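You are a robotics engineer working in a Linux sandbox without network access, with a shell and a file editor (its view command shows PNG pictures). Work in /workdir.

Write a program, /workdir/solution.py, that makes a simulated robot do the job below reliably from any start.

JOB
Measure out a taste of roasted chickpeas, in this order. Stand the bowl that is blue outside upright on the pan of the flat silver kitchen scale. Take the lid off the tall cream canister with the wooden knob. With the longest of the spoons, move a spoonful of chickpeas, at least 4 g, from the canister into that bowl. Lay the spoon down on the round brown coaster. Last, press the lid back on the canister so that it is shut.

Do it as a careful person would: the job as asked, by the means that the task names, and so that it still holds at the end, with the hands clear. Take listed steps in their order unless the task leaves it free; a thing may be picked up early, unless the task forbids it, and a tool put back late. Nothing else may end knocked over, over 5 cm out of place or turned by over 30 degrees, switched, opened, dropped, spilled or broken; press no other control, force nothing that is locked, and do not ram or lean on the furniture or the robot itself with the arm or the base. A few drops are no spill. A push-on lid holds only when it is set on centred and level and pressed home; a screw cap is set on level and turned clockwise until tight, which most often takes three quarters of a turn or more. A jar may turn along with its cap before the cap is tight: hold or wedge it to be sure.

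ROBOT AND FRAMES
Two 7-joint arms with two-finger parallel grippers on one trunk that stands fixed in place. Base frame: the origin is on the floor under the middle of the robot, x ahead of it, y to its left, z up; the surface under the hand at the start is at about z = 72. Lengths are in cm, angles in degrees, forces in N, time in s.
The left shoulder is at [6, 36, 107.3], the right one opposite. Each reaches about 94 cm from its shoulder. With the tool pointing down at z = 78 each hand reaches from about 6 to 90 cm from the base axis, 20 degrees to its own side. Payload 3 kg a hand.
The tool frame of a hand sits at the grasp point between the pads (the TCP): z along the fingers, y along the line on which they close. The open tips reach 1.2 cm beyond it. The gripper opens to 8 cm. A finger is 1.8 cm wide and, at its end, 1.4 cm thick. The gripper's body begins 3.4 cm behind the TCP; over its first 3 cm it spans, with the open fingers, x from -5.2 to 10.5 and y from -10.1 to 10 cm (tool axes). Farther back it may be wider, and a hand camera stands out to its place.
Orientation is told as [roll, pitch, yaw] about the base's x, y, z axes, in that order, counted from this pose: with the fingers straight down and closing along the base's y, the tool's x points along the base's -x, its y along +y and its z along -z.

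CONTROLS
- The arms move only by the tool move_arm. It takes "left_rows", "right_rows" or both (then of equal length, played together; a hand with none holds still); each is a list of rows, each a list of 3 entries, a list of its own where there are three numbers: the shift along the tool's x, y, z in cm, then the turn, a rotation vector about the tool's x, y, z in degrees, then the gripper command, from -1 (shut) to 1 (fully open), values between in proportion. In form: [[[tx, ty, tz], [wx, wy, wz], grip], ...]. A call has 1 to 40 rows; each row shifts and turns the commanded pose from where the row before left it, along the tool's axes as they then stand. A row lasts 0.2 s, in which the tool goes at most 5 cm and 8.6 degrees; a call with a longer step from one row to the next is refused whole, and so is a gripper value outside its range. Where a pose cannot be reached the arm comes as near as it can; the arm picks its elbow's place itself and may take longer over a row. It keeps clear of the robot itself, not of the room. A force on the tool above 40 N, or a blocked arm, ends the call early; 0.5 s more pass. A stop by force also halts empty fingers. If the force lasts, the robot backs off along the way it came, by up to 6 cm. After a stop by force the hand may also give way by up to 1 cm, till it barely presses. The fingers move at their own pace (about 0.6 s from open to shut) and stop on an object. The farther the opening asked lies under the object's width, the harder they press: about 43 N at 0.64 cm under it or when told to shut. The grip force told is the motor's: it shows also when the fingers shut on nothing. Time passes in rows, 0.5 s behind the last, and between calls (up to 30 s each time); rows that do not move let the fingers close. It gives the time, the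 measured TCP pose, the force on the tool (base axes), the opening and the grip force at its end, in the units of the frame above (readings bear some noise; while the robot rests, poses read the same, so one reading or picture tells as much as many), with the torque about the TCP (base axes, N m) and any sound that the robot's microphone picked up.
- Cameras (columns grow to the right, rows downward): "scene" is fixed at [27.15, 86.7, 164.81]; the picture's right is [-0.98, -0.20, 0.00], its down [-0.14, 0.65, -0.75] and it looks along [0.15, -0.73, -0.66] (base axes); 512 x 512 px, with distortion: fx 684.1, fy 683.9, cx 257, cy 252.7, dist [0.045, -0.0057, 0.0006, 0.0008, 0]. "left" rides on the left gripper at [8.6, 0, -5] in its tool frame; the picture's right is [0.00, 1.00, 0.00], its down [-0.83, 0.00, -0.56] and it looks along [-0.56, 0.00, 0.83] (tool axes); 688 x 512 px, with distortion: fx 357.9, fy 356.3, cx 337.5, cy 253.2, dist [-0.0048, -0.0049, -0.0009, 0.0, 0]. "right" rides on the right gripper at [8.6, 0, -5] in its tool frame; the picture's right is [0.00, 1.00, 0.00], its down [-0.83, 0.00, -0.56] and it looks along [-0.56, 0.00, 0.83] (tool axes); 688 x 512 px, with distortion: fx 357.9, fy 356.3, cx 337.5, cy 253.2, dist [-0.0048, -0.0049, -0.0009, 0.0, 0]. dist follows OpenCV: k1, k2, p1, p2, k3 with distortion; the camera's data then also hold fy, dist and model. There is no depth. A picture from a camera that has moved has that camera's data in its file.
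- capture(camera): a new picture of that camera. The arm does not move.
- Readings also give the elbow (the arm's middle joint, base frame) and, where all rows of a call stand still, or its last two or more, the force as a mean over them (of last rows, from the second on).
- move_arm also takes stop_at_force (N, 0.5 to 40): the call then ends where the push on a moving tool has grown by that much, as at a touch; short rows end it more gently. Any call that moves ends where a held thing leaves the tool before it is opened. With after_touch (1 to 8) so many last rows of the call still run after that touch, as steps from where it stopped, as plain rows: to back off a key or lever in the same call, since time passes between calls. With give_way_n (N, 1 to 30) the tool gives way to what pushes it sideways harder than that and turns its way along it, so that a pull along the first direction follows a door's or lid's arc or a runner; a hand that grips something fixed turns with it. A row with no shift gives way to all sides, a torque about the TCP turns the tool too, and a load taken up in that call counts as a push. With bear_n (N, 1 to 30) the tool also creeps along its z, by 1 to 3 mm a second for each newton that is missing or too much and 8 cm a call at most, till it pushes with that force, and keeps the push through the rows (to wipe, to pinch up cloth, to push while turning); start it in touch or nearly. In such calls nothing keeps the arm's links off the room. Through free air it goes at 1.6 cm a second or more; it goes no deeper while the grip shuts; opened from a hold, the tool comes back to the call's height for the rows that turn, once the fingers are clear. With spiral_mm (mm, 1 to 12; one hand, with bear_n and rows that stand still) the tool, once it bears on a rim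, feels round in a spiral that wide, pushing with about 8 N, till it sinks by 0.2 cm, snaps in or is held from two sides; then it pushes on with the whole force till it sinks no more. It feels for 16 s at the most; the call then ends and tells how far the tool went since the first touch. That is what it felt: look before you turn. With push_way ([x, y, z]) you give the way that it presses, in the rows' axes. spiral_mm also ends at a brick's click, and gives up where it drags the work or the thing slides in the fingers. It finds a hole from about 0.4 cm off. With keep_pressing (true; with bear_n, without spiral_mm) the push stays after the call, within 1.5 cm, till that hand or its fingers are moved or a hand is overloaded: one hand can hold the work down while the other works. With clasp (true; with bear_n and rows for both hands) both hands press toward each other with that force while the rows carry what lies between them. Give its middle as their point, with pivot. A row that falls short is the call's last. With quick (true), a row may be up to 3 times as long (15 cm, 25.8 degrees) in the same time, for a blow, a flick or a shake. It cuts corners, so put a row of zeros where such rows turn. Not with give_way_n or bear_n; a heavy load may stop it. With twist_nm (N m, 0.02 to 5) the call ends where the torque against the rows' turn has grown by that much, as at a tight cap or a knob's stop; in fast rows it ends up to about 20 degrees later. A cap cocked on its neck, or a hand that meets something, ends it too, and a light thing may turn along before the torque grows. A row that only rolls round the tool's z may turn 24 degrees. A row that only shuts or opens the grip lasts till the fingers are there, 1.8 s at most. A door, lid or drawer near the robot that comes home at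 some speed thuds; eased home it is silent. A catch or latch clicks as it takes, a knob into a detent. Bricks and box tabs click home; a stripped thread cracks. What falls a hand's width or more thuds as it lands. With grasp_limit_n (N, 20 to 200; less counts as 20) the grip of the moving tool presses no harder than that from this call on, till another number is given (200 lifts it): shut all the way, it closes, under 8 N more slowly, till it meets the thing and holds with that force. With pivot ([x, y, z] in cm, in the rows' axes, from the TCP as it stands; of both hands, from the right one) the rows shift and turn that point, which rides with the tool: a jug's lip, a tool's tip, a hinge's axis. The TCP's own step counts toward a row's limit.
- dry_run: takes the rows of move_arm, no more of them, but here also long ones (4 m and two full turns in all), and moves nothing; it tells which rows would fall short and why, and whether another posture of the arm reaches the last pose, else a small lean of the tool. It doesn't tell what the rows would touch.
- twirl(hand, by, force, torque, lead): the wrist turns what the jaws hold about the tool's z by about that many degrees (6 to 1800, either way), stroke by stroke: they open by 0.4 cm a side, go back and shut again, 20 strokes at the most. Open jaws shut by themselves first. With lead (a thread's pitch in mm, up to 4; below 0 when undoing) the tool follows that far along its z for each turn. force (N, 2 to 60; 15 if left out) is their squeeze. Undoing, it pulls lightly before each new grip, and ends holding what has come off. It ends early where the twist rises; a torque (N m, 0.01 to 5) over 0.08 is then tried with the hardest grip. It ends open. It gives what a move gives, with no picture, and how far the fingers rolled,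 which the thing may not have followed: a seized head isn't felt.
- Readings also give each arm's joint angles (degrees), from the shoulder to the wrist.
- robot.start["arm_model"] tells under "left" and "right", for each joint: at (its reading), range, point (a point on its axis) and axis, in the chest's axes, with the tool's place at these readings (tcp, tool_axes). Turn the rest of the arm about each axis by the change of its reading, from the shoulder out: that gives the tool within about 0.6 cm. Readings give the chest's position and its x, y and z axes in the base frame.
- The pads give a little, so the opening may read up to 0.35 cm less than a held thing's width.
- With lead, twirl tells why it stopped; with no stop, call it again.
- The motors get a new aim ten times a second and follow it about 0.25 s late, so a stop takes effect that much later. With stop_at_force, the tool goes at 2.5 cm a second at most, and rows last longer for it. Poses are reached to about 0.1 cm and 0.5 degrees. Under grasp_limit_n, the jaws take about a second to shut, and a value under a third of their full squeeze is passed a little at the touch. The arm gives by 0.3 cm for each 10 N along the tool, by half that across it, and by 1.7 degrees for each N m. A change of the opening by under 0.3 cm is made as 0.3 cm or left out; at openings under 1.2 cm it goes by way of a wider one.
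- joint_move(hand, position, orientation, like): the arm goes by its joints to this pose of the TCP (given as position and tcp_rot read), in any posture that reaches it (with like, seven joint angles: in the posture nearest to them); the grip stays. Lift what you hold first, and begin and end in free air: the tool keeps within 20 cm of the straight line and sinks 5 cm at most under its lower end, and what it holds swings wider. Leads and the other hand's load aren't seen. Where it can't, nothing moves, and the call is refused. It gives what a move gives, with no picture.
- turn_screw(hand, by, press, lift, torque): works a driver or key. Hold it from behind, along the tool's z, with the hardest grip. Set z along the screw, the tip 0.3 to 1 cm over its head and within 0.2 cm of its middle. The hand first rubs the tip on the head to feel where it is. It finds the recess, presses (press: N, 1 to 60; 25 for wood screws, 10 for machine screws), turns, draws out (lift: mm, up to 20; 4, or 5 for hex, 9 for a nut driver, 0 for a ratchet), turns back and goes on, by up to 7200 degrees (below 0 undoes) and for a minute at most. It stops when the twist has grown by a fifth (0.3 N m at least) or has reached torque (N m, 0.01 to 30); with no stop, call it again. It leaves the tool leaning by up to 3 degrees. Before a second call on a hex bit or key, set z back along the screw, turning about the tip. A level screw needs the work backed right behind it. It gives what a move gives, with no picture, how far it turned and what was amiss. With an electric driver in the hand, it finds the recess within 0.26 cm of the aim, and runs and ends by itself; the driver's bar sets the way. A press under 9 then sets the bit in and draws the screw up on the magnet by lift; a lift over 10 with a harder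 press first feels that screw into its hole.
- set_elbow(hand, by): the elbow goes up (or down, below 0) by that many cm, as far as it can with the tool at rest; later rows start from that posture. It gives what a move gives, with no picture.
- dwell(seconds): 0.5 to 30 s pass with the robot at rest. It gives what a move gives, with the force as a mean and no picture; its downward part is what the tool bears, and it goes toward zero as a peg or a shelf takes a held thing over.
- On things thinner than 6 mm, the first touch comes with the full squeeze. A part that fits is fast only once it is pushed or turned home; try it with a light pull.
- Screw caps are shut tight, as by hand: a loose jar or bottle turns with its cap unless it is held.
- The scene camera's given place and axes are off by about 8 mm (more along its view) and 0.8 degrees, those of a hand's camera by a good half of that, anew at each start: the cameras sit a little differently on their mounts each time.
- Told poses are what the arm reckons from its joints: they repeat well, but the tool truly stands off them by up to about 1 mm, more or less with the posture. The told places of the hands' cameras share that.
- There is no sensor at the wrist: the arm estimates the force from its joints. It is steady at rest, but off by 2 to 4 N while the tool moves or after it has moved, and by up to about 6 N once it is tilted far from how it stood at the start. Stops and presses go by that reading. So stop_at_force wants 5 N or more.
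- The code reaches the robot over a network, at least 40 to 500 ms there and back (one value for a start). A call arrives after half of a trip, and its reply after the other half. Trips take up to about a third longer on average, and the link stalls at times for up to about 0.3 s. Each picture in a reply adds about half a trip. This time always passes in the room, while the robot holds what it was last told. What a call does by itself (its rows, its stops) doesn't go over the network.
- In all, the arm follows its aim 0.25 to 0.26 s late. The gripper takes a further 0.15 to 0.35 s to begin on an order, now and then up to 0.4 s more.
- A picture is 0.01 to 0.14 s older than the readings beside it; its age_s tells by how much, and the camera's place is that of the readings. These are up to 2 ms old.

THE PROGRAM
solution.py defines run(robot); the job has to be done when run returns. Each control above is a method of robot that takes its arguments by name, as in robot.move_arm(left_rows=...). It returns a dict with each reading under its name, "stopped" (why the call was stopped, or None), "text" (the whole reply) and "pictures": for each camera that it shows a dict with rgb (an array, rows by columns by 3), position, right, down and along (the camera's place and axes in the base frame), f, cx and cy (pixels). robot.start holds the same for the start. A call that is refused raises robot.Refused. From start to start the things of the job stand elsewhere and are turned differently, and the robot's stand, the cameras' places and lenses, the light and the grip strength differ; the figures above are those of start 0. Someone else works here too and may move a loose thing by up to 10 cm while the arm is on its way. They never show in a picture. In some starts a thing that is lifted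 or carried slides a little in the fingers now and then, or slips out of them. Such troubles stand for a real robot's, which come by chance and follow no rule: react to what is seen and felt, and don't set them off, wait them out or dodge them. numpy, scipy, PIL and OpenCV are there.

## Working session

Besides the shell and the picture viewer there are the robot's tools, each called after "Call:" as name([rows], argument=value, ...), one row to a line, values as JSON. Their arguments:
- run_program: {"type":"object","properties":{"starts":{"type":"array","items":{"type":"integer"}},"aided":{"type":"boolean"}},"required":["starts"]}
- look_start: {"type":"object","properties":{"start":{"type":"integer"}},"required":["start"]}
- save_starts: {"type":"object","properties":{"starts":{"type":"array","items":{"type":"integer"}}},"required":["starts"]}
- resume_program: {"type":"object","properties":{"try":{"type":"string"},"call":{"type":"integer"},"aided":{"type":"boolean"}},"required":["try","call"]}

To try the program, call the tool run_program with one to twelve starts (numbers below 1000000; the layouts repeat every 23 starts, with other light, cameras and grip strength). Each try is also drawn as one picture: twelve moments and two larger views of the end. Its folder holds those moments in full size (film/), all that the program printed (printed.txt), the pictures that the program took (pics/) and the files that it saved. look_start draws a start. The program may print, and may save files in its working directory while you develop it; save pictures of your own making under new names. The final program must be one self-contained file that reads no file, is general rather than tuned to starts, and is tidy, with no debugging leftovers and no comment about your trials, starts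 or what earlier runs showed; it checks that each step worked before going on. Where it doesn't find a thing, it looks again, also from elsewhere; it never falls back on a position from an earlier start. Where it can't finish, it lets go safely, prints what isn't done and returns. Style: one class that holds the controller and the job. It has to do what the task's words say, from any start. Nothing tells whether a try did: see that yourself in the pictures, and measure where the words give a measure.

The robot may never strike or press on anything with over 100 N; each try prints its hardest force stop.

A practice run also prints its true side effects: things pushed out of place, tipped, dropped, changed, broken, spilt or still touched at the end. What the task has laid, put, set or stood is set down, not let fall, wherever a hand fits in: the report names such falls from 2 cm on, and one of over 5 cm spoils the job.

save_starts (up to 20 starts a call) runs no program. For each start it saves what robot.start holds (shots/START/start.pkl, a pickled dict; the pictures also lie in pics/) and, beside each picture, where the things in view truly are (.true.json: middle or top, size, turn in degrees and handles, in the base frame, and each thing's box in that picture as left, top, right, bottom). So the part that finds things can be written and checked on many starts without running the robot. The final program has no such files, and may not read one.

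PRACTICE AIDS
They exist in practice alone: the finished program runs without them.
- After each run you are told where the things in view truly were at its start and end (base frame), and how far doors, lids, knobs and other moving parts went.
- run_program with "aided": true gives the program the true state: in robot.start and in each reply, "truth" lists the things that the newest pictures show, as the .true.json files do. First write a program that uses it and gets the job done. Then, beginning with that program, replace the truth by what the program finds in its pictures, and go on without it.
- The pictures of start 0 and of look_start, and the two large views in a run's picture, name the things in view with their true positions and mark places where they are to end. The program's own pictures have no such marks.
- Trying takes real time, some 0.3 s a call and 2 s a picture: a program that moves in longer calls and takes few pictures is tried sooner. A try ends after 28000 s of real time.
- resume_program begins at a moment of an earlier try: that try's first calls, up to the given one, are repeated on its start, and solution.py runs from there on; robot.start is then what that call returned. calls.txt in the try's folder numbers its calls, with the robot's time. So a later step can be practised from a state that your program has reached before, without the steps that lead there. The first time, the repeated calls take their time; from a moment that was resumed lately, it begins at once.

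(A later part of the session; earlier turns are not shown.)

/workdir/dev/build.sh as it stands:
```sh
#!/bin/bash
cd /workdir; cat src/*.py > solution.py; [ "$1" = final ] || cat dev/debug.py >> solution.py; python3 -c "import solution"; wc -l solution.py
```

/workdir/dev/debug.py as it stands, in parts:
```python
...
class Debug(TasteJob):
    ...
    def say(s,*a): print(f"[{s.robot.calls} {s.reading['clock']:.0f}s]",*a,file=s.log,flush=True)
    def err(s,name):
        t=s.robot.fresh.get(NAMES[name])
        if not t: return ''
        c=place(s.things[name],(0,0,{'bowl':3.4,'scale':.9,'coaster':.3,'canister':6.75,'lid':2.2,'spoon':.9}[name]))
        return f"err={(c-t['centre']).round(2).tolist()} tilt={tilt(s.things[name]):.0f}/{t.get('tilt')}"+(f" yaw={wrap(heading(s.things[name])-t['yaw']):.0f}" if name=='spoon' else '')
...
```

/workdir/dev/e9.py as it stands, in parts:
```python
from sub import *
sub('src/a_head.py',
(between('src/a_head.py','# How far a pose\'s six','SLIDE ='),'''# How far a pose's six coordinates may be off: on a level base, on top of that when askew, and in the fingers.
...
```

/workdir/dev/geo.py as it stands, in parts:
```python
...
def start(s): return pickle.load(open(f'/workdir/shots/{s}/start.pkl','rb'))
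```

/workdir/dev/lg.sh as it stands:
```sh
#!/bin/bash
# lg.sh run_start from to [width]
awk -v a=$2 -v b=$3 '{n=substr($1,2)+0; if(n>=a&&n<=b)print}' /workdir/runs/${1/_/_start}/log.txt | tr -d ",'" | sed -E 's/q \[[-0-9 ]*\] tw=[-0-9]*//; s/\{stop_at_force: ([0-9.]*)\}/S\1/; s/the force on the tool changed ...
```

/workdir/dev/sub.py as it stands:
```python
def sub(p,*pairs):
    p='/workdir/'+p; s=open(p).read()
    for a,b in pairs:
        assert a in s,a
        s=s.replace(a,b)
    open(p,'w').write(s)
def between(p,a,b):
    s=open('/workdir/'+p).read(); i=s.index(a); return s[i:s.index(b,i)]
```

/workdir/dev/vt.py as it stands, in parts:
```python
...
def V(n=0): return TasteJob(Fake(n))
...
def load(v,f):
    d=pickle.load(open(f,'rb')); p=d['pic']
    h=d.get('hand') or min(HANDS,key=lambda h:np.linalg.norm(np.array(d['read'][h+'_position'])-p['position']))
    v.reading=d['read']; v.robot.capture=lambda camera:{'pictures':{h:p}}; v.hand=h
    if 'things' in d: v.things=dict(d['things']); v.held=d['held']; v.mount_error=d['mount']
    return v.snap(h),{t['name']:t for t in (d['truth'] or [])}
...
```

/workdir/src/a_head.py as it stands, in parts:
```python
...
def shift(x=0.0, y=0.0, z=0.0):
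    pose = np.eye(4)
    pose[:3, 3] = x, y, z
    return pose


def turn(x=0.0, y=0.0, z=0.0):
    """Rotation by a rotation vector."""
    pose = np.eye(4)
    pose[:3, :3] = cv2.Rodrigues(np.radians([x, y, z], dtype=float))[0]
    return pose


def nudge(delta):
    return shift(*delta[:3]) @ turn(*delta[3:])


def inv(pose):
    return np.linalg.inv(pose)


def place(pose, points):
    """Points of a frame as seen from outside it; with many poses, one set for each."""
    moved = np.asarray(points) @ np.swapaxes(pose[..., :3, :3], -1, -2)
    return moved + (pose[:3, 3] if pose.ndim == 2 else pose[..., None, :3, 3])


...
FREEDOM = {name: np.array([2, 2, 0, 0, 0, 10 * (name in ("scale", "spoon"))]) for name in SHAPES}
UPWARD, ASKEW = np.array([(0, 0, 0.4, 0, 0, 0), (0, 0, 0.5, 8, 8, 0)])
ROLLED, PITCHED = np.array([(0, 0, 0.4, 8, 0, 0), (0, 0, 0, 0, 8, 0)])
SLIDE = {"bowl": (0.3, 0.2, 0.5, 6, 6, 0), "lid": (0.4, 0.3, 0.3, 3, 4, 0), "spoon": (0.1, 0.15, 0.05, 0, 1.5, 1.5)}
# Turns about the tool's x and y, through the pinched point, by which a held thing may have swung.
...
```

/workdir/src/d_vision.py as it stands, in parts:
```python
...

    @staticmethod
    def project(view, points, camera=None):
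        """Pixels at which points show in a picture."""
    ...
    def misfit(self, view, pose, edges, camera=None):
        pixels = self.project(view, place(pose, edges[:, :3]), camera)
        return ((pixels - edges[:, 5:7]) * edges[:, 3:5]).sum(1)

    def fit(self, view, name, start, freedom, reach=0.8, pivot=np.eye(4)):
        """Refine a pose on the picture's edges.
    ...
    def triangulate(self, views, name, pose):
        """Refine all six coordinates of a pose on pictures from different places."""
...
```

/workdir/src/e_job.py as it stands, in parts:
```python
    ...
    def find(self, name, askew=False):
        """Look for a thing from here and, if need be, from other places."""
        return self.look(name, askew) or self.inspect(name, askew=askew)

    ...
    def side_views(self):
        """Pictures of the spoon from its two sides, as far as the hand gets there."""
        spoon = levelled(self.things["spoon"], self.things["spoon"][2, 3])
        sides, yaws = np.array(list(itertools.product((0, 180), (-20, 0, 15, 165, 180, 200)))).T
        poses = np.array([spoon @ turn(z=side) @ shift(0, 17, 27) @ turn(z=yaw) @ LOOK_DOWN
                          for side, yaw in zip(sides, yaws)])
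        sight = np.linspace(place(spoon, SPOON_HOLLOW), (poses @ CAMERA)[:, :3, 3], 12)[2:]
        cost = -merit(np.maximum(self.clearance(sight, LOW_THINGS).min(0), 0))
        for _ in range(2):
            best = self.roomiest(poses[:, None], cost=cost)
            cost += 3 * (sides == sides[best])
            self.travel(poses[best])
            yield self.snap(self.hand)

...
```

```bash
cd /workdir && sed -n 331,600p src/e_job.py; cat dev/debug.py; cat dev/resume.py; cat dev/t38.py; cat dev/droploop.sh; cat dev/sub.py
```

```text
        """Hold an upturned spoon on its side and pass it to the other hand, which takes it from its proper top."""
        self.travel(MEETING @ turn(x=-90 * SIDE[self.hand]) @ DOWN)
        self.in_hand, self.hold_bias = self.in_hand @ UPTURN, np.eye(4)
        self.check_hold()
        spoon, grip, free = self.things["spoon"], inv(self.in_hand), OTHER[self.hand]
        self.in_hand = self.in_hand @ inv(UPTURN)
        x = grip[0, 3] + (4 if grip[0, 3] < -3 else -4)
        goal = spoon @ shift(x, 0, np.interp(x, *HANDLE.T[::2]) + 0.2) @ turn(z=180 * (grip[0, 0] > 0)) @ DOWN
        self.opening[free] = OPEN / 2
        self.play({free: self.route(free, [goal @ shift(z=-6)], far=True)})
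        if self.play({free: self.route(free, [goal], 0.5)}, stop_at_force=GUARD_N):
            self.opening[free] = 0.0
            self.play({free: [goal] * 3})
            if 0.4 < self.reading[free + "_gripper_width"] < GRIP_WIDTH["spoon"][1]:
                self.hand, free, self.in_hand = free, self.hand, inv(goal) @ spoon
        self.opening[free] = OPEN / 2
        self.play({free: [self.tool(free)] * 3})
        self.play({free: self.route(free, [self.tool(free) @ shift(z=-10), self.stance(free, *PARKED)], far=True)})

    def drag_spoon(self):
        """Pull a spoon that is hemmed in toward the open, with the shut fingers pressed on it."""
        hand, touch, pull = self.plan_drag()
        self.use(hand)
        self.opening[hand] = 0.0
        self.travel(shift(z=HOVER) @ touch)
        if self.move([shift(z=3) @ touch], 0.5, stop_at_force=GUARD_N) and self.lower(touch, 1.0) < 2.2:
            self.move([pull @ self.tool()], 0.4, bear_n=5)
        self.rise(HOVER, 1.5)
        self.inspect("spoon")

    def take_leaning_spoon(self, grips, scooping):
        """Lift the spoon out of the vessel in which it leans; only several pictures tell how steeply it does."""
        views = [self.inspect("spoon"), *self.side_views()]
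        spoon = self.things["spoon"] = self.triangulate(views, "spoon", self.things["spoon"])
        hand, grip, self.good_grip = self.plan_spoon(grips, scooping)
        if not self.good_grip:
            hand, grip, _ = self.any_spoon_grip(END_GRIPS)
        self.use(hand)
        self.opening[hand] = OPEN / 2
        self.travel(shift(z=6) @ spoon @ grip)
        self.move([spoon @ shift(z=-0.4) @ grip], 0.4, stop_at_force=GUARD_N)
        self.set_jaws(0.0)
        if not 0.4 < self.reading[hand + "_gripper_width"] < GRIP_WIDTH["spoon"][1]:
            raise RuntimeError("the spoon could not be grasped")
        self.held, self.in_hand, self.hold_bias = "spoon", inv(self.tool()) @ spoon, np.eye(4)
        self.rise(9.0, 0.5)
        pose, support = self.fit_held(self.snap(hand), self.in_hand, np.array([0.5, 0.3, 0.3, 6, 4, 3]))
        self.in_hand = pose if support > 0.6 else self.in_hand

    def take_lying_spoon(self, grips, scooping):
        """Lift the spoon in one of these grips if it can be, else in any, and turn it hollow up if it is to scoop."""
        upturned = scooping and self.spoon_fell and self.spoon_is_upturned()

        def plan():
            for _ in range(4):
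                hand, grip, free = self.plan_spoon(grips, scooping)
                self.good_grip = free and not upturned
                if not self.good_grip:
                    hand, grip, free = self.any_spoon_grip(CARRY_GRIPS)
                if free:
                    return hand, grip
                self.drag_spoon()
            raise RuntimeError("there is no room to grip the spoon")

        self.take("spoon", plan)
        self.rise(3.0, 1.0)
        if upturned:
            self.turn_spoon_over()

    def take_spoon(self, scooping):
        """Get the spoon into a hand that can do what is left; if need be, it is first laid down elsewhere."""
        grips = SCOOP_GRIPS if scooping else np.vstack([SCOOP_GRIPS, CARRY_GRIPS[::2]])
        for _ in range(5):
            if self.held:
                self.put_aside(*self.plan_spoon(grips, scooping)[:2])
            take = self.take_leaning_spoon if self.spoon_is_leaning() else self.take_lying_spoon
            take(grips, scooping)
            self.check_hold()
            if self.good_grip:
                return
        raise RuntimeError("the spoon can't be taken as it is needed")

    def lead_spoon(self, poses, step, spin, **options):
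        """Lead the spoon by its tip; after a touch it goes on a little higher. False if it doesn't get through."""
        tip = SPOON_TIP[:3, 3]
        for lift in (0.0, 0.4, 0.8):
            if self.move(self.holding(shift(z=lift) @ poses), step, spin, place(self.in_hand, tip), **options):
                return True
            gaps = place(poses, [tip])[:, 0] - place(self.things["spoon"], tip)
            poses = poses[np.linalg.norm(gaps, axis=1).argmin():]
        return False

    def scoop(self):
        """Dig a spoonful out of the canister and hold it level over the rim."""
        path = scoop_path(self.fill + DIG + 0.4 * self.spoonfuls)
        level = self.hover(
            "canister", lambda: self.best_heading(self.things["canister"], path, ("canister",)) @ path[0], 0.5)
        path = level @ inv(path[0]) @ path
        entered = self.lead_spoon(path[1:2], 1.0, 6.0) and self.lead_spoon(path[2:3], 0.5, 3.0, stop_at_force=GUARD_N)
        if entered:
            self.lead_spoon(path[3:6], 0.4, 3.0, stop_at_force=10)
        if not entered or not self.lead_spoon(path[6:], 0.4, 3.0, stop_at_force=10):
            self.rise(self.fill + DIG + 3, 1.0)
            raise RuntimeError("the spoon met something in the canister")
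        self.laden = True
        self.check_hold()
        self.lead_spoon(path[-1:], 0.5, 3.0)

    def pour(self):
        """Tip the spoon out low in the bowl."""
        level = self.hover("bowl", lambda: self.best_heading(self.things["bowl"], POUR) @ POUR[0], 3.0)
        path = level @ inv(POUR[0]) @ POUR
        poured = self.lead_spoon(path, 0.6, 4.0, stop_at_force=GUARD_N)
        if poured:
            self.lead_spoon(np.array([shift(z=0.8) @ path[-1], path[-1]] * 2), 1.0, 4.0)
        self.stay(3)
        self.rise(7.0)
        self.laden, self.good_grip, self.grams = False, False, None
        self.spoonfuls += 1
        if not poured:
            raise RuntimeError("the spoon met something in the bowl")

    def enough_served(self):
        """Whether the scale shows enough; if it can't be read, a second spoonful makes sure."""
        if self.grams is None:
            self.grams = self.weigh() - self.empty_grams
        return self.spoonfuls > 1 if np.isnan(self.grams) else self.grams >= WANTED_GRAMS

    def serve(self):
        """Spoon chickpeas into the bowl till there are enough."""
        while not self.enough_served():
            if self.spoonfuls >= MOST_SPOONFULS:
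                raise RuntimeError(f"only {self.grams:.0f} g are in the bowl")
            if not (self.held and self.good_grip):
                self.take_spoon(True)
            if not self.laden:
                self.scoop()
            self.pour()

    def spoon_is_on_coaster(self):
        points = place(inv(self.things["coaster"]) @ self.things["spoon"], [(0, 0, 0), (SPOON_HOLLOW[0], 0, 0)])
        return not self.held and np.linalg.norm(points, axis=1).max() < 4.7

    def rest_spoon(self):
        """Lay the spoon with its hollow and its middle on the coaster."""
        rest = SPOON_REST[None]
        if not self.spoon_is_on_coaster():
            if not self.held or self.spoon_room(self.hand, self.laying_grip()[None], "coaster", rest) < LEAST_ROOM:
                self.take_spoon(False)
            self.set_down(self.hover(
                "coaster", lambda: self.best_heading(self.things["coaster"], rest, ("coaster",)) @ SPOON_REST, 3.0))
        self.find("coaster")
        if not self.spoon_is_on_coaster():
            raise RuntimeError("the spoon does not lie on the coaster")

    def shut_canister(self):
        """Set the lid on and press it till it snaps home."""
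        if not self.held:
            self.take_lid()
        seat = self.hover("canister", lambda: self.best_heading(shift(z=LID_SEAT) @ self.things["canister"],
                                                                ignore=("canister",)), 4.5)
        self.last_sound = None
        self.move([shift(z=3) @ self.holding(seat), shift(z=-0.6) @ self.holding(seat)], 0.25, stop_at_force=8)
        if self.things["lid"][2, 3] > seat[2, 3] + 0.6:
            self.stay(5, bear_n=12, spiral_mm=7)
        if self.last_sound != "snap":
            self.stay(8, bear_n=30)
        self.release()
        self.find("lid", askew=True)
        if self.last_sound != "snap" or not self.lid_is_on():
            raise RuntimeError("the lid has not snapped shut")

    def withdraw(self):
        """Set down what is still held and take the hand away."""
        if self.held:
            self.put_aside(self.hand, self.laying_grip())
        if self.clutter is not None:
            self.park()

    def recover(self, trouble):
        """Get the hand clear after a mishap, and see where a thing that slipped out has come to lie."""
        if "out of reach" in trouble and not self.laden and self.held != "bowl":
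            self.unwind()
        elif self.held:
            self.rise(2.0, 1.0)
        elif self.tool()[2, 3] < TABLE + 22 or self.lost:
            if self.lost == "bowl" and self.reading[self.hand + "_gripper_width"] > 0.2:
                sink = max(self.things["bowl"][2, 3] - TABLE - 2.4, 0.1)
                self.move([shift(z=-sink) @ self.tool()], 0.4, stop_at_force=5)
            self.set_jaws(max(self.opening[self.hand], GAP["spoon"]))
            self.rise(8.0, 1.5)
        if self.lost:
            self.spoon_fell |= self.lost == "spoon"
            self.search(self.lost)
            self.lost = None

    def attempt(self, step):
        """Do a step, and again after a mishap; False if it fails each time."""
        trouble = ""
        for _ in range(6):
            try:
                if trouble:
                    self.recover(trouble)
                step()
                return True
            except (RuntimeError, self.robot.Refused) as error:
                trouble = f"Trouble: {error}."
                print(trouble)
        return False

    def run(self):
        """Do the steps in their order, and tell what has come of it."""
        steps = [(self.survey, "find the things"), (self.stand_bowl, "stand the bowl on the scale"),
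                 (self.open_canister, "take the lid off"), (self.serve, "spoon the chickpeas into the bowl"),
                 (self.rest_spoon, "lay the spoon on the coaster"), (self.stand_bowl, "leave the bowl on the scale"),
                 (self.shut_canister, "press the lid on"), (self.withdraw, "take the hand away")]
        while steps and self.attempt(steps[0][0]):
            steps.pop(0)
        if steps:
            self.attempt(self.withdraw)
            print("Not done: " + ", ".join(words for _, words in steps[:-1] or steps) + ".")
        elif np.isnan(self.grams):
            print("Done, but the weight of the chickpeas could not be read.")
        else:
            print(f"Done, with {self.grams:.0f} g of chickpeas in the bowl.")


def run(robot):
    TasteJob(robot).run()


# ---- development harness (not part of the final program)
import pickle, time, traceback, json
NAMES={'bowl':'rinsing bowl','scale':'kitchen scale','coaster':'coaster','canister':'chickpea canister','lid':'lid','spoon':'spoon'}
class Spy:
    def __init__(s, robot): s.r=robot; s.start=robot.start; s.Refused=robot.Refused; s.truth={}; s.calls=0; s.fresh={}
    def __getattr__(s, name):
        def call(**kw):
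            d=getattr(s.r,name)(**kw); s.calls+=1; s.last=d
            if d.get('truth') is not None and d.get('pictures'):
                s.fresh={t['name']:t for t in d['truth']}; s.truth.update(s.fresh)
            return d
        return call
class Debug(TasteJob):
    def __init__(s, robot):
        super().__init__(Spy(robot)); s.log=open('log.txt','w'); s.n=0; s.notes=[]
    def say(s,*a): print(f"[{s.robot.calls} {s.reading['clock']:.0f}s]",*a,file=s.log,flush=True)
    def err(s,name):
        t=s.robot.fresh.get(NAMES[name])
        if not t: return ''
        c=place(s.things[name],(0,0,{'bowl':3.4,'scale':.9,'coaster':.3,'canister':6.75,'lid':2.2,'spoon':.9}[name]))
        return f"err={(c-t['centre']).round(2).tolist()} tilt={tilt(s.things[name]):.0f}/{t.get('tilt')}"+(f" yaw={wrap(heading(s.things[name])-t['yaw']):.0f}" if name=='spoon' else '')
    def snap(s,hand):
        v=super().snap(hand); s.n+=1; p=v['picture']
        pickle.dump({'pic':p,'truth':list(s.robot.fresh.values()),'read':{k:x for k,x in s.reading.items() if k not in('pictures','text','truth')},'things':dict(s.things),'held':s.held,'in_hand':s.in_hand,'bias':s.hold_bias,'mount':s.mount_error,'hand':hand},open(f'p{s.n:02d}.pkl','wb'))
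        return v
    drop_at=None
    def send(s,paths,**o):
        if s.held=='spoon' and s.drop_at is not None:
            h=s.hand; k=s.drop_at; s.drop_at-=len(paths[h])
            if s.drop_at<0:
                s.drop_at=None; rows=s.rows({h:paths[h][:k+1]})[h+'_rows']+[[[0,0,0],[0,0,0],0]]*3
                s.reading=s.robot.move_arm(**{h+'_rows':rows}); s.say('DROP',place(inv(s.things['canister'])@s.tool()@s.in_hand,(9.45,0,1.4)).round(1)); return s.stay(4)
        try: super().send(paths,**o)
        finally:
            h=list(paths)[0]; r=s.reading; d=inv(paths[h][-1])@s.tool(h)
            s.say(' mv',h[0],len(paths[h]),o or '',r[h+'_position'],f"d={np.linalg.norm(d[:3,3]):.2f}/{np.linalg.norm(rotvec(d)):.1f}",'F',r[h+'_wrist_force'],'w',r[h+'_gripper_width'],'q',np.round(r[h+'_joint angles']).astype(int).tolist(),f"tw={s.posture(h,s.tool(h)).twist:.0f}",r.get('heard') or '',(r['stopped'] or '').replace('stopped in ','')[:70])
    def fit(s,view,name,*a,**k):
        r=super().fit(view,name,*a,**k); s.fits.append(f'{r[1]:.2f}/{len(r[2])}'); return r
    fits=[]
    def look(s,name,*a,**k):
        s.fits=[]; old=s.things[name]; r=super().look(name,*a,**k)
        s.say('look',f'p{s.n:02d}',name,r is not None,s.fits if len(s.fits)<6 else s.fits[:1]+sorted(s.fits[1:])[-3:],f'moved={apart(old,s.things[name]):.2f}',s.err(name))
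        if apart(old,s.things[name])>1.5: s.notes.append(f'{name} moved {apart(old,s.things[name]):.0f}@{s.robot.calls}')
        return r
    def grasp(s,name):
        s.fits=[]; r=super().grasp(name); s.say('grasp',f'p{s.n:02d}',name,r,s.fits,s.err(name),'in_hand',s.in_hand[:3,3].round(2),'bias',s.hold_bias[:3,3].round(2),rotvec(s.hold_bias).round(1)); return r
    def check_hold(s):
        s.fits=[]; old=s.in_hand; name=s.held; r=super().check_hold(); d=s.in_hand@inv(old)
        s.say('hold',f'p{s.n:02d}',name,[s.fits[0],max(s.fits[1:])],d[:3,3].round(2),rotvec(d).round(1),s.err(name)); return r
    def spoon_is_upturned(s):
        s.fits=[]; r=super().spoon_is_upturned(); s.say('UPTURNED',f'p{s.n:02d}',r,s.fits,s.err('spoon')); s.notes.append(f'upturned {r}'); return r
    def plan_drag(s):
        r=super().plan_drag(); s.say('DRAG',r[0],(inv(s.things['spoon'])@r[1])[:3,3].round(1),r[2][:2,3].round(1)); s.notes.append('drag'); return r
    def triangulate(s,views,name,pose):
        s.fits=[]; r=super().triangulate(views,name,pose); s.things[name]=r; s.say('TRI',f'p{s.n:02d}',s.fits[-3:],s.err(name),'roll',round(np.degrees(np.arctan2(r[2,1],r[2,2])))); s.notes.append('leaning'); return r
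    def in_reach(s,path):
        r=super().in_reach(path)
        if not r: s.say('NOREACH',path[0][:3,3].round(0),attitude(path[0]).round(0),s.robot.last.get('text')[:200])
        return r
    def fill_depth(s,view):
        r=super().fill_depth(view); s.say('fill',f'p{s.n:02d}',round(r,1)); s.notes.append(f'fill {r:.1f}'); return r
    def read_display(s,view):
        r=super().read_display(view); s.say('display',f'p{s.n:02d}',r); s.notes.append(r); return r
    def recover(s,t):
        s.say('RECOVER',traceback.format_stack()[-2][:0]); return super().recover(t)
    def attempt(s,step):
        s.say('STEP',step.__name__)
        def wrapped():
            try: step()
            except Exception as e: s.say('ERROR',e,[f'{f.name}:{f.lineno}' for f in traceback.extract_tb(e.__traceback__)][1:]); raise
        r=super().attempt(wrapped)
        if step.__name__=='survey':
            s.say(' '.join(f"{n}{(p[:2,3]-s.robot.truth[NAMES[n]]['centre'][:2]).round(2)}" for n,p in s.things.items() if NAMES[n] in s.robot.truth))
            pickle.dump((s.things,s.clutter,s.table_box,s.mount_error),open('survey.pkl','wb'))
        return r
def run(robot):
    job=Debug(robot)
    try: job.run()
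    except Exception as e:
        job.say(traceback.format_exc()); print('CRASH',repr(e)[:150])
    print(job.notes)
# resume.py run_start pNN "code"  -> solution.py that restores the state saved with that picture and runs code
import sys,pickle,zlib,base64,subprocess,numpy as np
r='/workdir/runs/'+sys.argv[1].replace('_','_start')
d=pickle.load(open(f'{r}/p{int(sys.argv[2]):02d}.pkl','rb')); _,cl,box,_=pickle.load(open(r+'/survey.pkl','rb'))
st=dict(things=d['things'],held=d['held'],in_hand=d['in_hand'],hold_bias=d['bias'],mount_error=d['mount'],hand=d['hand'],table_box=box,clutter=np.round(cl*4).clip(-127,127).astype(np.int8))
subprocess.run(['/workdir/dev/build.sh'])
code='\n'.join('        '+l for l in sys.argv[3].split('\n'))
open('/workdir/solution.py','a').write(f'''
import zlib,base64
def run(robot):
    j=Debug(robot); j.__dict__.update(pickle.loads(zlib.decompress(base64.b64decode({base64.b64encode(zlib.compress(pickle.dumps(st)))!r})))); j.clutter=j.clutter/4
    j.opening={{h:(0.0 if j.held and h==j.hand else robot.start[h+'_gripper_width']) for h in HANDS}}
    try:
{code}
    except Exception as e:
        print(traceback.format_exc()[-600:])
    print(j.notes)
''')
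from vt import *
def run(r,ps,show=False):
    v=V(); views=[]
    for p in ps:
        view,T=load(v,f'/workdir/runs/{r}/p{p:02d}.pkl'); views.append(view)
    t=T['spoon']; true=shift(*t['centre'])@turn(z=t['yaw'])@turn(y=t['tilt'])@shift(z=-0.9); start=v.things['spoon']
    if show: mosaic([crop(v,w,'spoon',q,330) for q in (start,true) for w in views],3,'m0.png')
    out=[]
    for dp in (0,-10,10):
        p=v.triangulate(views,'spoon',start@turn(y=dp)); out.append(f"{(place(inv(true)@p,(-5,0,0.5))-(-5,0,0.5)).round(1)} dp={np.degrees(np.arcsin(-p[2,0]))-t['tilt']:.0f} roll={np.degrees(np.arctan2(p[2,1],p[2,2])):.0f} {[round(v.fit(w,'spoon',p,np.full(6,0.01),0.3)[1],2) for w in views]}")
    print(r,ps,*out,sep='\n   ')
run('029_start73',(16,17,18),True); run('029_start73',(8,9,10)); run('029_start73',(36,37,38)); run('026_start113',(2,3,4)); run('028_start73',(8,9,10))
#!/bin/bash
# droploop.sh run_start pNN fill seed lo hi count
python3 /workdir/dev/resume.py $1 $2 "j.fill=$3; j.empty_grams=333; rng=np.random.default_rng($4)
for k in range($7):
    if not j.attempt(lambda: j.take_spoon(True)): break
    j.drop_at=int(rng.integers($5,$6))
    try: j.scoop(); j.drop_at=0; j.stay(2)
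    except RuntimeError as e:
        j.say('CAUSE',e)
        if not j.attempt(lambda: j.recover(str(e))): break
        t=j.robot.truth['spoon']; print(k,j.robot.calls,t['centre'],t['tilt'],flush=True)
else: j.attempt(j.serve)"
def sub(p,*pairs):
    p='/workdir/'+p; s=open(p).read()
    for a,b in pairs:
        assert a in s,a
        s=s.replace(a,b)
    open(p,'w').write(s)
def between(p,a,b):
    s=open('/workdir/'+p).read(); i=s.index(a); return s[i:s.index(b,i)]
```

```bash
cd /workdir/dev && cat > /tmp/e1.py <<'EOF'
from sub import *
sub('src/d_vision.py',(between('src/d_vision.py','    def triangulate','    @staticmethod\n    def floor_grid'),'''    def triangulate(self, views, name, pose, freedom):
        """Refine a pose on pictures from different places; gives it with its support in all of them."""

        def errors(x):
            return np.concatenate([self.misfit(view, pose @ nudge(freedom * x), edges) for view, edges in seen] + [x])

        for reach in (1.2, 0.8, 0.5):
            finds = [(view, *self.fit(view, name, pose, freedom, reach)) for view in views]
            seen = [(view, edges) for view, _, support, edges in finds if support > 0.5]
            pose = pose @ nudge(freedom * optimize.least_squares(errors, np.zeros(6), loss="soft_l1").x)
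        return pose, sum(self.fit(view, name, pose, 0.01 * freedom, 0.3)[1] for view in views)

'''))
sub('src/a_head.py',('''UPWARD, ASKEW = np.array([(0, 0, 0.4, 0, 0, 0), (0, 0, 0.5, 8, 8, 0)])
ROLLED, PITCHED = np.array([(0, 0, 0.4, 8, 0, 0), (0, 0, 0, 0, 8, 0)])
''','''UPWARD, ASKEW = np.array([(0, 0, 0.4, 0, 0, 0), (0, 0, 0.5, 8, 8, 0)])
ROLLED, PITCHED, PROPPED = np.array([(0, 0, 0.4, 8, 0, 0), (0, 0, 0, 0, 8, 0), (0, 0, 0.5, 3, 8, 0)])
'''))
sub('src/e_job.py',('''        spoon = self.things["spoon"] = self.triangulate(views, "spoon", self.things["spoon"])
''','''        finds = [self.triangulate(views, "spoon", self.things["spoon"] @ turn(y=pitch), FREEDOM["spoon"] + PROPPED)
                 for pitch in (0, -7, 7, -14)]
        spoon = self.things["spoon"] = max(finds, key=lambda find: find[1])[0]
'''),
('''            cost += 3 * (sides == sides[best])
''','''            cost += 3 * (sides == sides[best]) * (1 + (np.abs(yaws - yaws[best]) < 90))
'''))
sub('dev/debug.py',(between('dev/debug.py','    def triangulate','    def in_reach'),'''    def triangulate(s,views,name,pose,fr):
        s.fits=[]; r,q=super().triangulate(views,name,pose,fr); old=s.things[name]; s.things[name]=r; s.say('TRI',f'p{s.n:02d}',s.fits[-3:],s.err(name),'roll',round(np.degrees(np.arctan2(r[2,1],r[2,2])))); s.things[name]=old
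        if 'leaning' not in s.notes[-1:]: s.notes.append('leaning')
        return r,q
'''))
EOF
python3 /tmp/e1.py; cat > t39.py <<'EOF'
from vt import *
import time
def run(r,ps):
    v=V(); views=[]
    for p in ps:
        view,T=load(v,f'/workdir/runs/{r}/p{p:02d}.pkl'); views.append(view)
    t=T['spoon']; true=shift(*t['centre'])@turn(z=t['yaw'])@turn(y=t['tilt'])@shift(z=-0.9); start=v.things['spoon']
    out=[]; t0=time.time()
    for dp in (0,-7,7,-14):
        p,q=v.triangulate(views,'spoon',start@turn(y=dp),FREEDOM['spoon']+PROPPED); out.append(f"{(place(inv(true)@p,(-5,0,0.5))-(-5,0,0.5)).round(1)} dp={np.degrees(np.arcsin(-p[2,0]))-t['tilt']:.0f} roll={np.degrees(np.arctan2(p[2,1],p[2,2])):.0f} {q:.2f}")
    print(r,ps,round(time.time()-t0,1),*out,sep='\n   ')
run('029_start73',(16,17,18)); run('029_start73',(8,9,10)); run('029_start73',(36,37,38)); run('026_start113',(2,3,4)); run('028_start73',(8,9,10))
EOF
cat vt.py | head -30; ./build.sh; python3 t39.py
```

```text
import sys,time,pickle,json,glob,os
exec(''.join(open(f).read() for f in sorted(glob.glob('/workdir/src/*.py'))))
from geo import truth,start
class Fake:
    Refused=KeyError
    def __init__(s,n): s.start=start(n%23)
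def V(n=0): return TasteJob(Fake(n))
NAMES={'bowl':'rinsing bowl','scale':'kitchen scale pan','coaster':'coaster','canister':'chickpea canister','lid':'lid','spoon':'spoon'}
def tpose(T,name):
    t=T[NAMES[name]]
    if name=='scale': return shift(t['top'][0]-1.8,t['top'][1],72)
    return shift(t['centre'][0],t['centre'][1],72 if name in('canister','bowl') and t['centre'][2]-t['size'][2]/2<72.1 else t['centre'][2]-t['size'][2]/2)@turn(z=t['yaw'] if name=='spoon' else 0)
def load(v,f):
    d=pickle.load(open(f,'rb')); p=d['pic']
    h=d.get('hand') or min(HANDS,key=lambda h:np.linalg.norm(np.array(d['read'][h+'_position'])-p['position']))
    v.reading=d['read']; v.robot.capture=lambda camera:{'pictures':{h:p}}; v.hand=h
    if 'things' in d: v.things=dict(d['things']); v.held=d['held']; v.mount_error=d['mount']
    return v.snap(h),{t['name']:t for t in (d['truth'] or [])}
def draw(v,view,items,k=1):
    im=cv2.resize(view['picture']['rgb'][...,::-1],None,fx=k,fy=k,interpolation=cv2.INTER_CUBIC)
    for c in cv2.findContours(view['hidden'],cv2.RETR_LIST,cv2.CHAIN_APPROX_SIMPLE)[0]: cv2.polylines(im,[c*k],True,(255,0,255),1)
    for name,pose in items:
        for pts,_ in v.outline(lambda p:v.project(view,place(pose,p)),name,4.0):
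            for u in v.project(view,place(pose,pts)): cv2.circle(im,tuple(np.round((u+0.5)*k-0.5).astype(int)),0 if k<3 else 1,(0,255,0),-1)
    return im
def crop(v,view,name,pose,size=300):
    u=v.project(view,place(pose,np.vstack([p[0] for p in SHAPES[name]]))); c=(u.min(0)+u.max(0))/2; w=(u.max(0)-u.min(0)).max()*1.12
    k=size/w; M=np.array([[k,0,size/2-k*c[0]],[0,k,size/2-k*c[1]]])
    im=cv2.warpAffine(view['picture']['rgb'][...,::-1].copy(),M,(size,size),flags=cv2.INTER_CUBIC)
    for pts,_ in v.outline(lambda p:v.project(view,place(pose,p)),name,8/k):
1500 solution.pyTraceback (most recent call last):
  File "/tmp/e1.py", line 1, in <module>
    from sub import *
ModuleNotFoundError: No module named 'sub'
Traceback (most recent call last):
  File "/workdir/dev/t39.py", line 12, in <module>
    run('029_start73',(16,17,18)); run('029_start73',(8,9,10)); run('029_start73',(36,37,38)); run('026_start113',(2,3,4)); run('028_start73',(8,9,10))
    ~~~^^^^^^^^^^^^^^^^^^^^^^^^^^
  File "/workdir/dev/t39.py", line 10, in run
    p,q=v.triangulate(views,'spoon',start@turn(y=dp),FREEDOM['spoon']+PROPPED); out.append(f"{(place(inv(true)@p,(-5,0,0.5))-(-5,0,0.5)).round(1)} dp={np.degrees(np.arcsin(-p[2,0]))-t['tilt']:.0f} roll={np.degrees(np.arctan2(p[2,1],p[2,2])):.0f} {q:.2f}")
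                                                                      ^^^^^^^
NameError: name 'PROPPED' is not defined
```

```bash
cd /workdir/dev && python3 - < /tmp/e1.py && ./build.sh && python3 t39.py
```

```text
1503 solution.py
029_start73
   (16, 17, 18)
   1.0
   [-0.4  0.1  0.2] dp=7 roll=2 1.46
   [-0.1  0.  -0.2] dp=-2 roll=10 2.63
   [-0.5  0.2  0.4] dp=10 roll=6 1.42
   [-0.1  0.  -0.2] dp=-2 roll=10 2.63
029_start73
   (8, 9, 10)
   0.9
   [ 0.7 -0.1 -0.1] dp=8 roll=-8 1.71
   [-0.2 -0.1 -0.1] dp=0 roll=-0 2.66
   [ 1.6 -0.2 -0.4] dp=18 roll=-2 1.32
   [-0.1 -0.1 -0.2] dp=2 roll=-1 1.88
029_start73
   (36, 37, 38)
   1.0
   [-0.1 -0.  -0.1] dp=0 roll=-2 2.53
   [-0.4  0.1  0.6] dp=3 roll=2 1.33
   [0.2 0.1 0.3] dp=14 roll=-3 1.36
   [-0.1 -0.  -0.1] dp=0 roll=-2 2.53
026_start113
   (2, 3, 4)
   1.0
   [-0.2 -0.2 -0.2] dp=-1 roll=-8 2.14
   [-0.2 -0.2 -0.2] dp=-1 roll=-8 2.12
   [-0.2 -0.2 -0.2] dp=-1 roll=-8 2.13
   [-0.2 -0.2 -0.2] dp=-1 roll=-7 2.10
028_start73
   (8, 9, 10)
   1.0
   [-0.2 -0.   0. ] dp=1 roll=-5 2.54
   [-0.2 -0.   0. ] dp=1 roll=-6 2.56
   [ 0.9 -0.2 -0.3] dp=8 roll=-3 1.31
   [-0.2 -0.   0. ] dp=1 roll=-6 2.57
```

```bash
cd /workdir && dev/lg.sh 025_116 98 112 200; python3 dev/resume.py 025_116 33 "j.fill=5.1; j.spoonfuls=1; j.grams=9; j.attempt(j.rest_spoon); j.attempt(j.stand_bowl); j.attempt(j.shut_canister); j.attempt(j.withdraw)"
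```

```text
[98 156s] look p32 bowl True [0.71/132] moved=0.06 err=[0.32 -0.17 0.0] tilt=0/0
[99 157s] mv l 1 [39.41 -17.8 84.58] d=0.09/0.4 F [-0.6 -1.4 0.9] w 0.96 
[100 166s] mv l 34 S7.0 [47.98 -20.09 90.58] d=0.10/0.3 F [0.1 0.3 -1.6] w 0.96 
[101 167s] mv l 4 [47.9 -20.29 90.61] d=0.12/0.2 F [-0.2 0.4 -0.9] w 0.96 
[102 168s] mv l 3 [47.9 -20.28 90.59] d=0.02/0.1 F [-0.1 0.5 -1.1] w 0.96 
[103 170s] mv l 3 [47.96 -20.22 97.6] d=0.09/0.0 F [-1.1 0.7 -0.5] w 0.96 
[105 173s] mv l 13 [32.67 -16.01 92.13] d=0.07/0.4 F [-0.4 -0.8 0.0] w 0.96 
[106 173s] look p33 scale True [1.00/83] moved=0.03 err=[0.12 -0.2 0.0] tilt=0/0
[106 173s] display p33 341.0
[106 173s] STEP rest_spoon
[107 177s] mv l 15 [44.09 0.4 76.48] d=0.28/1.7 F [-0.2 -1.5 1.1] w 0.96 row 15 (left hand): the force on the tool passed its limit at 40 N (th
[107 177s] ERROR the left hand stopped short: stopped in row 15 (left hand): the force on the tool passed its limit at 40 N (the readings are from after the stop); the commanded pose is now the measur
[107 177s] RECOVER 
[108 179s] mv l 3 [44.13 0.37 78.48] d=0.05/0.6 F [-0.6 -1.3 0.4] w 0.96 
[109 180s] mv l 1 [44.3 0.36 76.58] d=0.22/0.5 F [0.2 -1.8 0.5] w 0.96 row 1 (left hand): the force on the tool passed its limit at 40 N (the
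[109 180s] ERROR the left hand stopped short: stopped in row 1 (left hand): the force on the tool passed its limit at 40 N (the readings are from after the stop); the commanded pose is now the measure
[109 180s] RECOVER 
[110 181s] mv l 3 [44.24 0.36 78.58] d=0.06/0.1 F [-0.3 -1.4 0.0] w 0.96 
[111 182s] mv l 1 [44.42 0.28 76.57] d=0.23/0.5 F [-0.8 -2.1 0.7] w 0.96 row 1 (left hand): the force on the tool passed its limit at 40 N (the
[111 182s] ERROR the left hand stopped short: stopped in row 1 (left hand): the force on the tool passed its limit at 40 N (the readings are from after the stop); the commanded pose is now the measure
[111 182s] RECOVER 
[112 184s] mv l 3 [44.37 0.28 78.62] d=0.07/0.1 F [-0.5 -0.6 -1.1] w 0.96 
1503 solution.py
```

Call:
resume_program(try="025_start116", call=106, aided=true)

```text
start 116: the program ran to its end; ended at 243 s after 32 calls; force stops 0; side effects: none; picture: runs/030_start116/film.png
truly, at the start (base frame, cm): rinsing bowl middle [38.5, 17.4, 75.4], turned 91.0 degrees; kitchen scale pan top [50.8, -21.0, 73.8], turned -90.0 degrees; chickpea canister middle [66.4, -3.8, 78.7], turned -56.0 degrees; spoon middle [44.7, 4.8, 72.9], turned -4.0 degrees; coaster middle [77.6, 17.9, 72.3], turned 10.0 degrees; lid middle [66.4, -3.8, 86.3], turned -56.0 degrees; mug middle [71.4, 38.2, 84.4], turned -114.0 degrees; mug middle [78.3, 37.5, 84.4], turned -128.0 degrees; kitchen scale middle [49.0, -21.0, 72.9], turned -90.0 degrees; paper napkin middle [72.5, 49.9, 81.2], its own corners [[65.7, 56.6, 83.7], [65.4, 43.1, 83.4], [80.4, 43.1, 80.8], [80.4, 56.7, 80.8]], 100% lying open; paper napkin middle [72.5, 50.0, 81.0], its own corners [[65.7, 56.7, 83.5], [65.4, 43.1, 83.2], [80.4, 43.2, 80.7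], [80.4, 56.8, 80.7]], 98% lying open; paper napkin middle [72.5, 49.9, 80.9], its own corners [[65.6, 56.6, 83.3], [65.4, 43.1, 83.1], [80.4, 43.1, 80.6], [80.4, 56.7, 80.6]], 100% lying open; paper napkin middle [72.5, 50.0, 80.8], its own corners [[65.6, 56.7, 83.2], [65.4, 43.1, 82.9], [80.4, 43.2, 80.5], [80.4, 56.8, 80.5]], 97% lying open; saucer middle [67.5, -30.5, 72.9], turned -90.0 degrees; tea cup middle [87.2, 38.1, 83.6], turned -97.0 degrees; kitchen scale tare button middle [40.4, -26.5, 73.9], slid to -0.0 (shut 0.0, open 0.2)
truly, at the end (base frame, cm): rinsing bowl middle [50.7, -20.9, 77.2], turned -15.0 degrees; kitchen scale pan top [50.8, -21.0, 73.8], turned -90.0 degrees; chickpea canister middle [66.6, -3.9, 78.7], turned -56.0 degrees; spoon middle [75.6, 15.7, 73.2], turned 45.0 degrees; coaster middle [77.7, 18.0, 72.3], turned 11.0 degrees
truly, parts that move: kitchen scale tare button slides from 0 (shut) to 2 (open) mm: -0 at the start, -0 to -0 on the way, -0 at the end
[]
```

```bash
cd /workdir && dev/lg.sh 030_116 0 40 200
```

```text
[0 173s] STEP rest_spoon
[2 180s] mv l 25 [72.81 13.0 85.34] d=0.07/0.4 F [0.8 0.2 1.4] w 0.96 
[3 180s] hold p01 spoon [0.93/118 0.84/107] [ 0. -0. 0.] [-0. -0. -0.] err=[0.22 0.11 0.06] tilt=45/45 yaw=1
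[4 180s] look p02 coaster True [1.00/117] moved=0.12 err=[0.15 -0.09 0.0] tilt=0/0
[5 181s] mv l 1 [72.86 12.95 85.34] d=0.09/0.4 F [1.0 0.2 1.1] w 0.96 
[6 190s] mv l 40 S6 [72.87 13.03 75.42] d=0.11/0.4 F [-1.0 0.7 2.4] w 0.96 
[7 192s] mv l 7 S6 [72.97 13.02 73.84] d=0.11/0.3 F [-0.8 -0.5 4.4] w 0.93 
[8 193s] mv l 3 [72.92 13.01 73.77] d=0.09/0.1 F [-0.3 -0.8 2.1] w 2.63 
[9 196s] mv l 10 [72.88 13.04 86.74] d=0.06/0.0 F [0.0 0.4 1.1] w 2.63 
[10 196s] look p03 spoon True [0.78/146] moved=0.21 err=[0.34 0.01 0.05] tilt=0/2 yaw=0
[11 196s] look p04 coaster True [1.00/93] moved=0.18 err=[0.18 -0.06 0.0] tilt=0/0
[11 196s] STEP stand_bowl
[11 196s] STEP shut_canister
[12 202s] mv l 21 [31.87 51.95 114.97] d=0.14/0.3 F [0.2 -0.4 -0.2] w 2.63 
[13 207s] mv r 26 [53.39 17.84 88.97] d=0.05/0.1 F [1.2 0.2 -1.3] w 4.59 
[14 207s] look p05 lid True [1.00/173] moved=0.40 err=[-0.05 0.16 0.0] tilt=0/0
[15 209s] mv r 1 [53.2 18.11 85.95] d=0.07/0.1 F [-0.6 0.2 -0.5] w 4.59 
[16 214s] mv r 15 S7.0 [53.12 18.12 78.88] d=0.09/0.1 F [-0.9 -0.2 0.8] w 4.59 
[17 214s] look p06 lid True [0.93/174] moved=0.07 err=[0.0 0.21 0.0] tilt=0/0
[18 217s] mv r 13 S6 [53.27 18.21 75.96] d=0.07/0.1 F [0.7 0.5 1.3] w 4.59 
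[19 219s] mv r 3 [53.26 18.23 75.97] d=0.02/0.5 F [0.1 -0.8 0.6] w 1.96 
[20 219s] grasp p07 lid True [0.75/122 0.80/125] err=[-0.1 0.31 0.0] tilt=0/0 in_hand [-0. 0.08 3.97] bias [-0. -0. -0.11] [-0.2 -0.1 -0. ]
[21 221s] mv r 7 [53.26 18.22 78.47] d=0.01/0.0 F [1.0 0.2 -1.5] w 1.96 
[22 221s] hold p08 lid [0.78/124 0.80/125] [0. 0. 0.] [ 0. -0. 0.] err=[-0.09 0.32 0.0] tilt=0/0
[24 226s] mv r 20 [66.85 -3.98 92.55] d=0.10/0.2 F [1.2 -0.6 -2.0] w 1.96 
[25 226s] hold p09 lid [0.78/120 0.81/122] [0. 0. 0.] [ 0. -0. 0.] err=[-0.0 0.23 -0.02] tilt=0/0
[26 226s] look p10 canister True [1.00/52] moved=0.29 err=[-0.05 0.11 0.05] tilt=0/0
[27 228s] mv r 1 [66.58 -3.69 92.59] d=0.03/0.3 F [-0.2 1.4 -1.5] w 1.96 
[28 233s] mv r 22 S8 [66.61 -3.62 88.06] d=0.60/0.2 F [1.8 1.1 0.1] w 1.96 snap row 22 (right hand): FORCE
[29 235s] mv r 3 [66.67 -3.72 88.09] d=0.12/0.0 F [1.2 -0.6 -0.9] w 4.59 
[30 238s] mv r 10 [66.6 -3.81 101.05] d=0.12/0.0 F [0.5 0.3 0.4] w 4.59 
[31 238s] look p11 lid True [0.88/153] moved=0.09 err=[-0.07 0.2 0.0] tilt=0/0
[31 238s] STEP withdraw
[32 243s] mv r 21 [32.07 -52.06 114.86] d=0.17/0.4 F [0.0 -0.8 -1.0] w 4.59 
```

View /workdir/runs/030_start116/film.png

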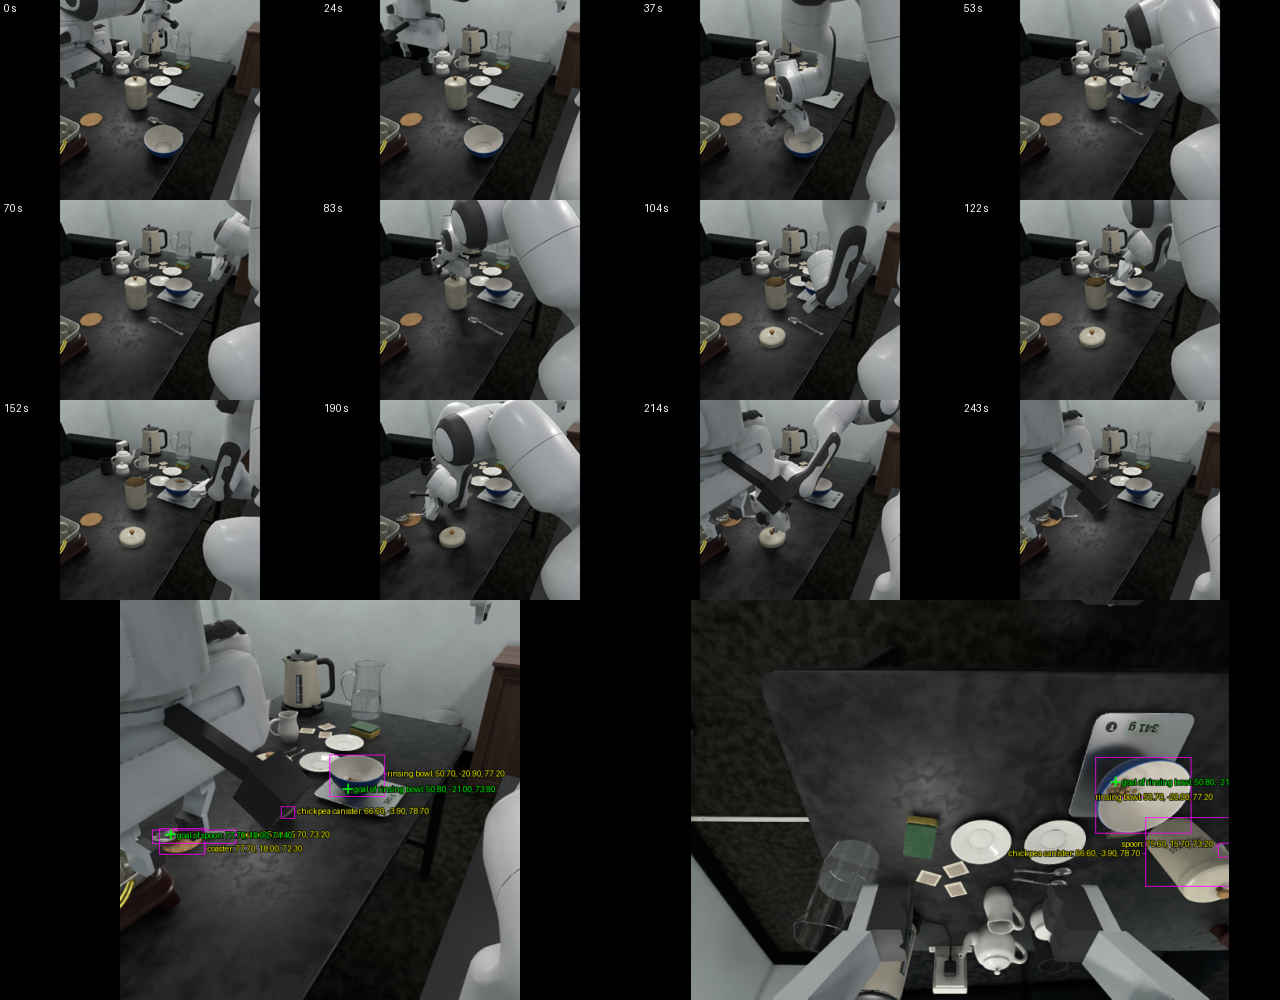

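```bash
cd /workdir/dev && nproc && (python3 stress.py 0 46 > /tmp/s1.txt 2>&1 &) ; (python3 stress.py 46 92 > /tmp/s2.txt 2>&1 &) ; sleep 5; cd /workdir; dev/droploop.sh 017_73 21 4.6 5 15 90 6
```

```text
2
1503 solution.py
```

Call:
resume_program(try="017_start73", call=67, aided=true)

```text
start 73: the program ran to its end; ended at 600 s after 244 calls; force stops 0; side effects: dessert spoon is still touched; picture: runs/031_start73/film.png
truly, at the start (base frame, cm): rinsing bowl middle [51.8, 9.2, 75.4], turned -4.0 degrees; kitchen scale pan top [55.8, -26.0, 73.8], turned -90.0 degrees; chickpea canister middle [78.2, -12.6, 78.7], turned 170.0 degrees; spoon middle [50.6, -9.4, 72.9], turned 22.0 degrees; coaster middle [86.9, 9.1, 72.3], turned 16.0 degrees; mug middle [76.4, 33.2, 84.4], turned -114.0 degrees; kitchen scale middle [54.0, -26.0, 72.9], turned -90.0 degrees; kitchen scale tare button middle [45.4, -31.5, 73.9], slid to -0.0 (shut 0.0, open 0.2); lid middle [78.2, -12.6, 86.3], turned 170.0 degrees; mug middle [83.3, 32.5, 84.4], turned -128.0 degrees; saucer middle [72.5, -35.5, 72.9], turned -90.0 degrees; paper napkin middle [77.5, 44.9, 81.2], its own corners [[70.7, 51.6, 83.7], [70.4, 38.1, 83.4], [85.4, 38.1, 80.8], [85.4, 51.7, 80.8]], 100% lying open; paper napkin middle [77.5, 45.0, 81.0], its own corners [[70.7, 51.7, 83.5], [70.4, 38.1, 83.2], [85.4, 38.2, 80.7], [85.4, 51.8, 80.7]], 98% lying open; paper napkin middle [77.5, 44.9, 80.9], its own corners [[70.6, 51.6, 83.3], [70.4, 38.1, 83.1], [85.4, 38.1, 80.6], [85.4, 51.7, 80.6]], 100% lying open; paper napkin middle [77.5, 45.0, 80.8], its own corners [[70.6, 51.7, 83.2], [70.4, 38.1, 82.9], [85.4, 38.2, 80.5], [85.4, 51.8, 80.5]], 97% lying open; tea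 cup middle [92.2, 33.1, 83.6], turned -97.0 degrees
truly, at the end (base frame, cm): rinsing bowl middle [55.8, -27.3, 77.2], turned -20.0 degrees; kitchen scale pan top [55.8, -26.0, 73.8], turned -90.0 degrees; chickpea canister middle [78.7, -10.4, 78.7], turned 172.0 degrees; spoon middle [47.3, -27.0, 90.9], turned -91.0 degrees; coaster middle [86.9, 9.1, 72.3], turned 16.0 degrees; kitchen scale tare button middle [45.4, -31.5, 73.9], slid to -0.0 (shut 0.0, open 0.2); kitchen scale middle [54.0, -26.0, 72.9], turned -90.0 degrees; saucer middle [72.5, -35.5, 72.9], turned -90.0 degrees; lid middle [51.7, 6.5, 74.2], turned -160.0 degrees; teaspoon middle [83.0, -36.0, 72.7], turned 93.0 degrees; saucer middle [72.5, -52.0, 72.9], turned -90.0 degrees
truly, parts that move: kitchen scale tare button slides from 0 (shut) to 2 (open) mm: -0 at the start, -0 to -0 on the way, -0 at the end
Trouble: the spoon slipped out of the fingers.
Trouble: the spoon is not to be seen.
1 80 [74.4, -6.1, 85.3] 35
2 121 [75.0, -6.7, 85.4] 49
3 153 [80.0, -15.6, 85.5] 42
4 179 [75.7, -5.7, 85.5] 44
5 205 [80.3, -15.4, 85.4] 43
['spoon moved 12@42', 'spoon moved 5@45', 'upturned False', 'canister moved 3@63', 'spoon moved 2@80', 'leaning', 'spoon moved 2@121', 'leaning', 343.0]
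```

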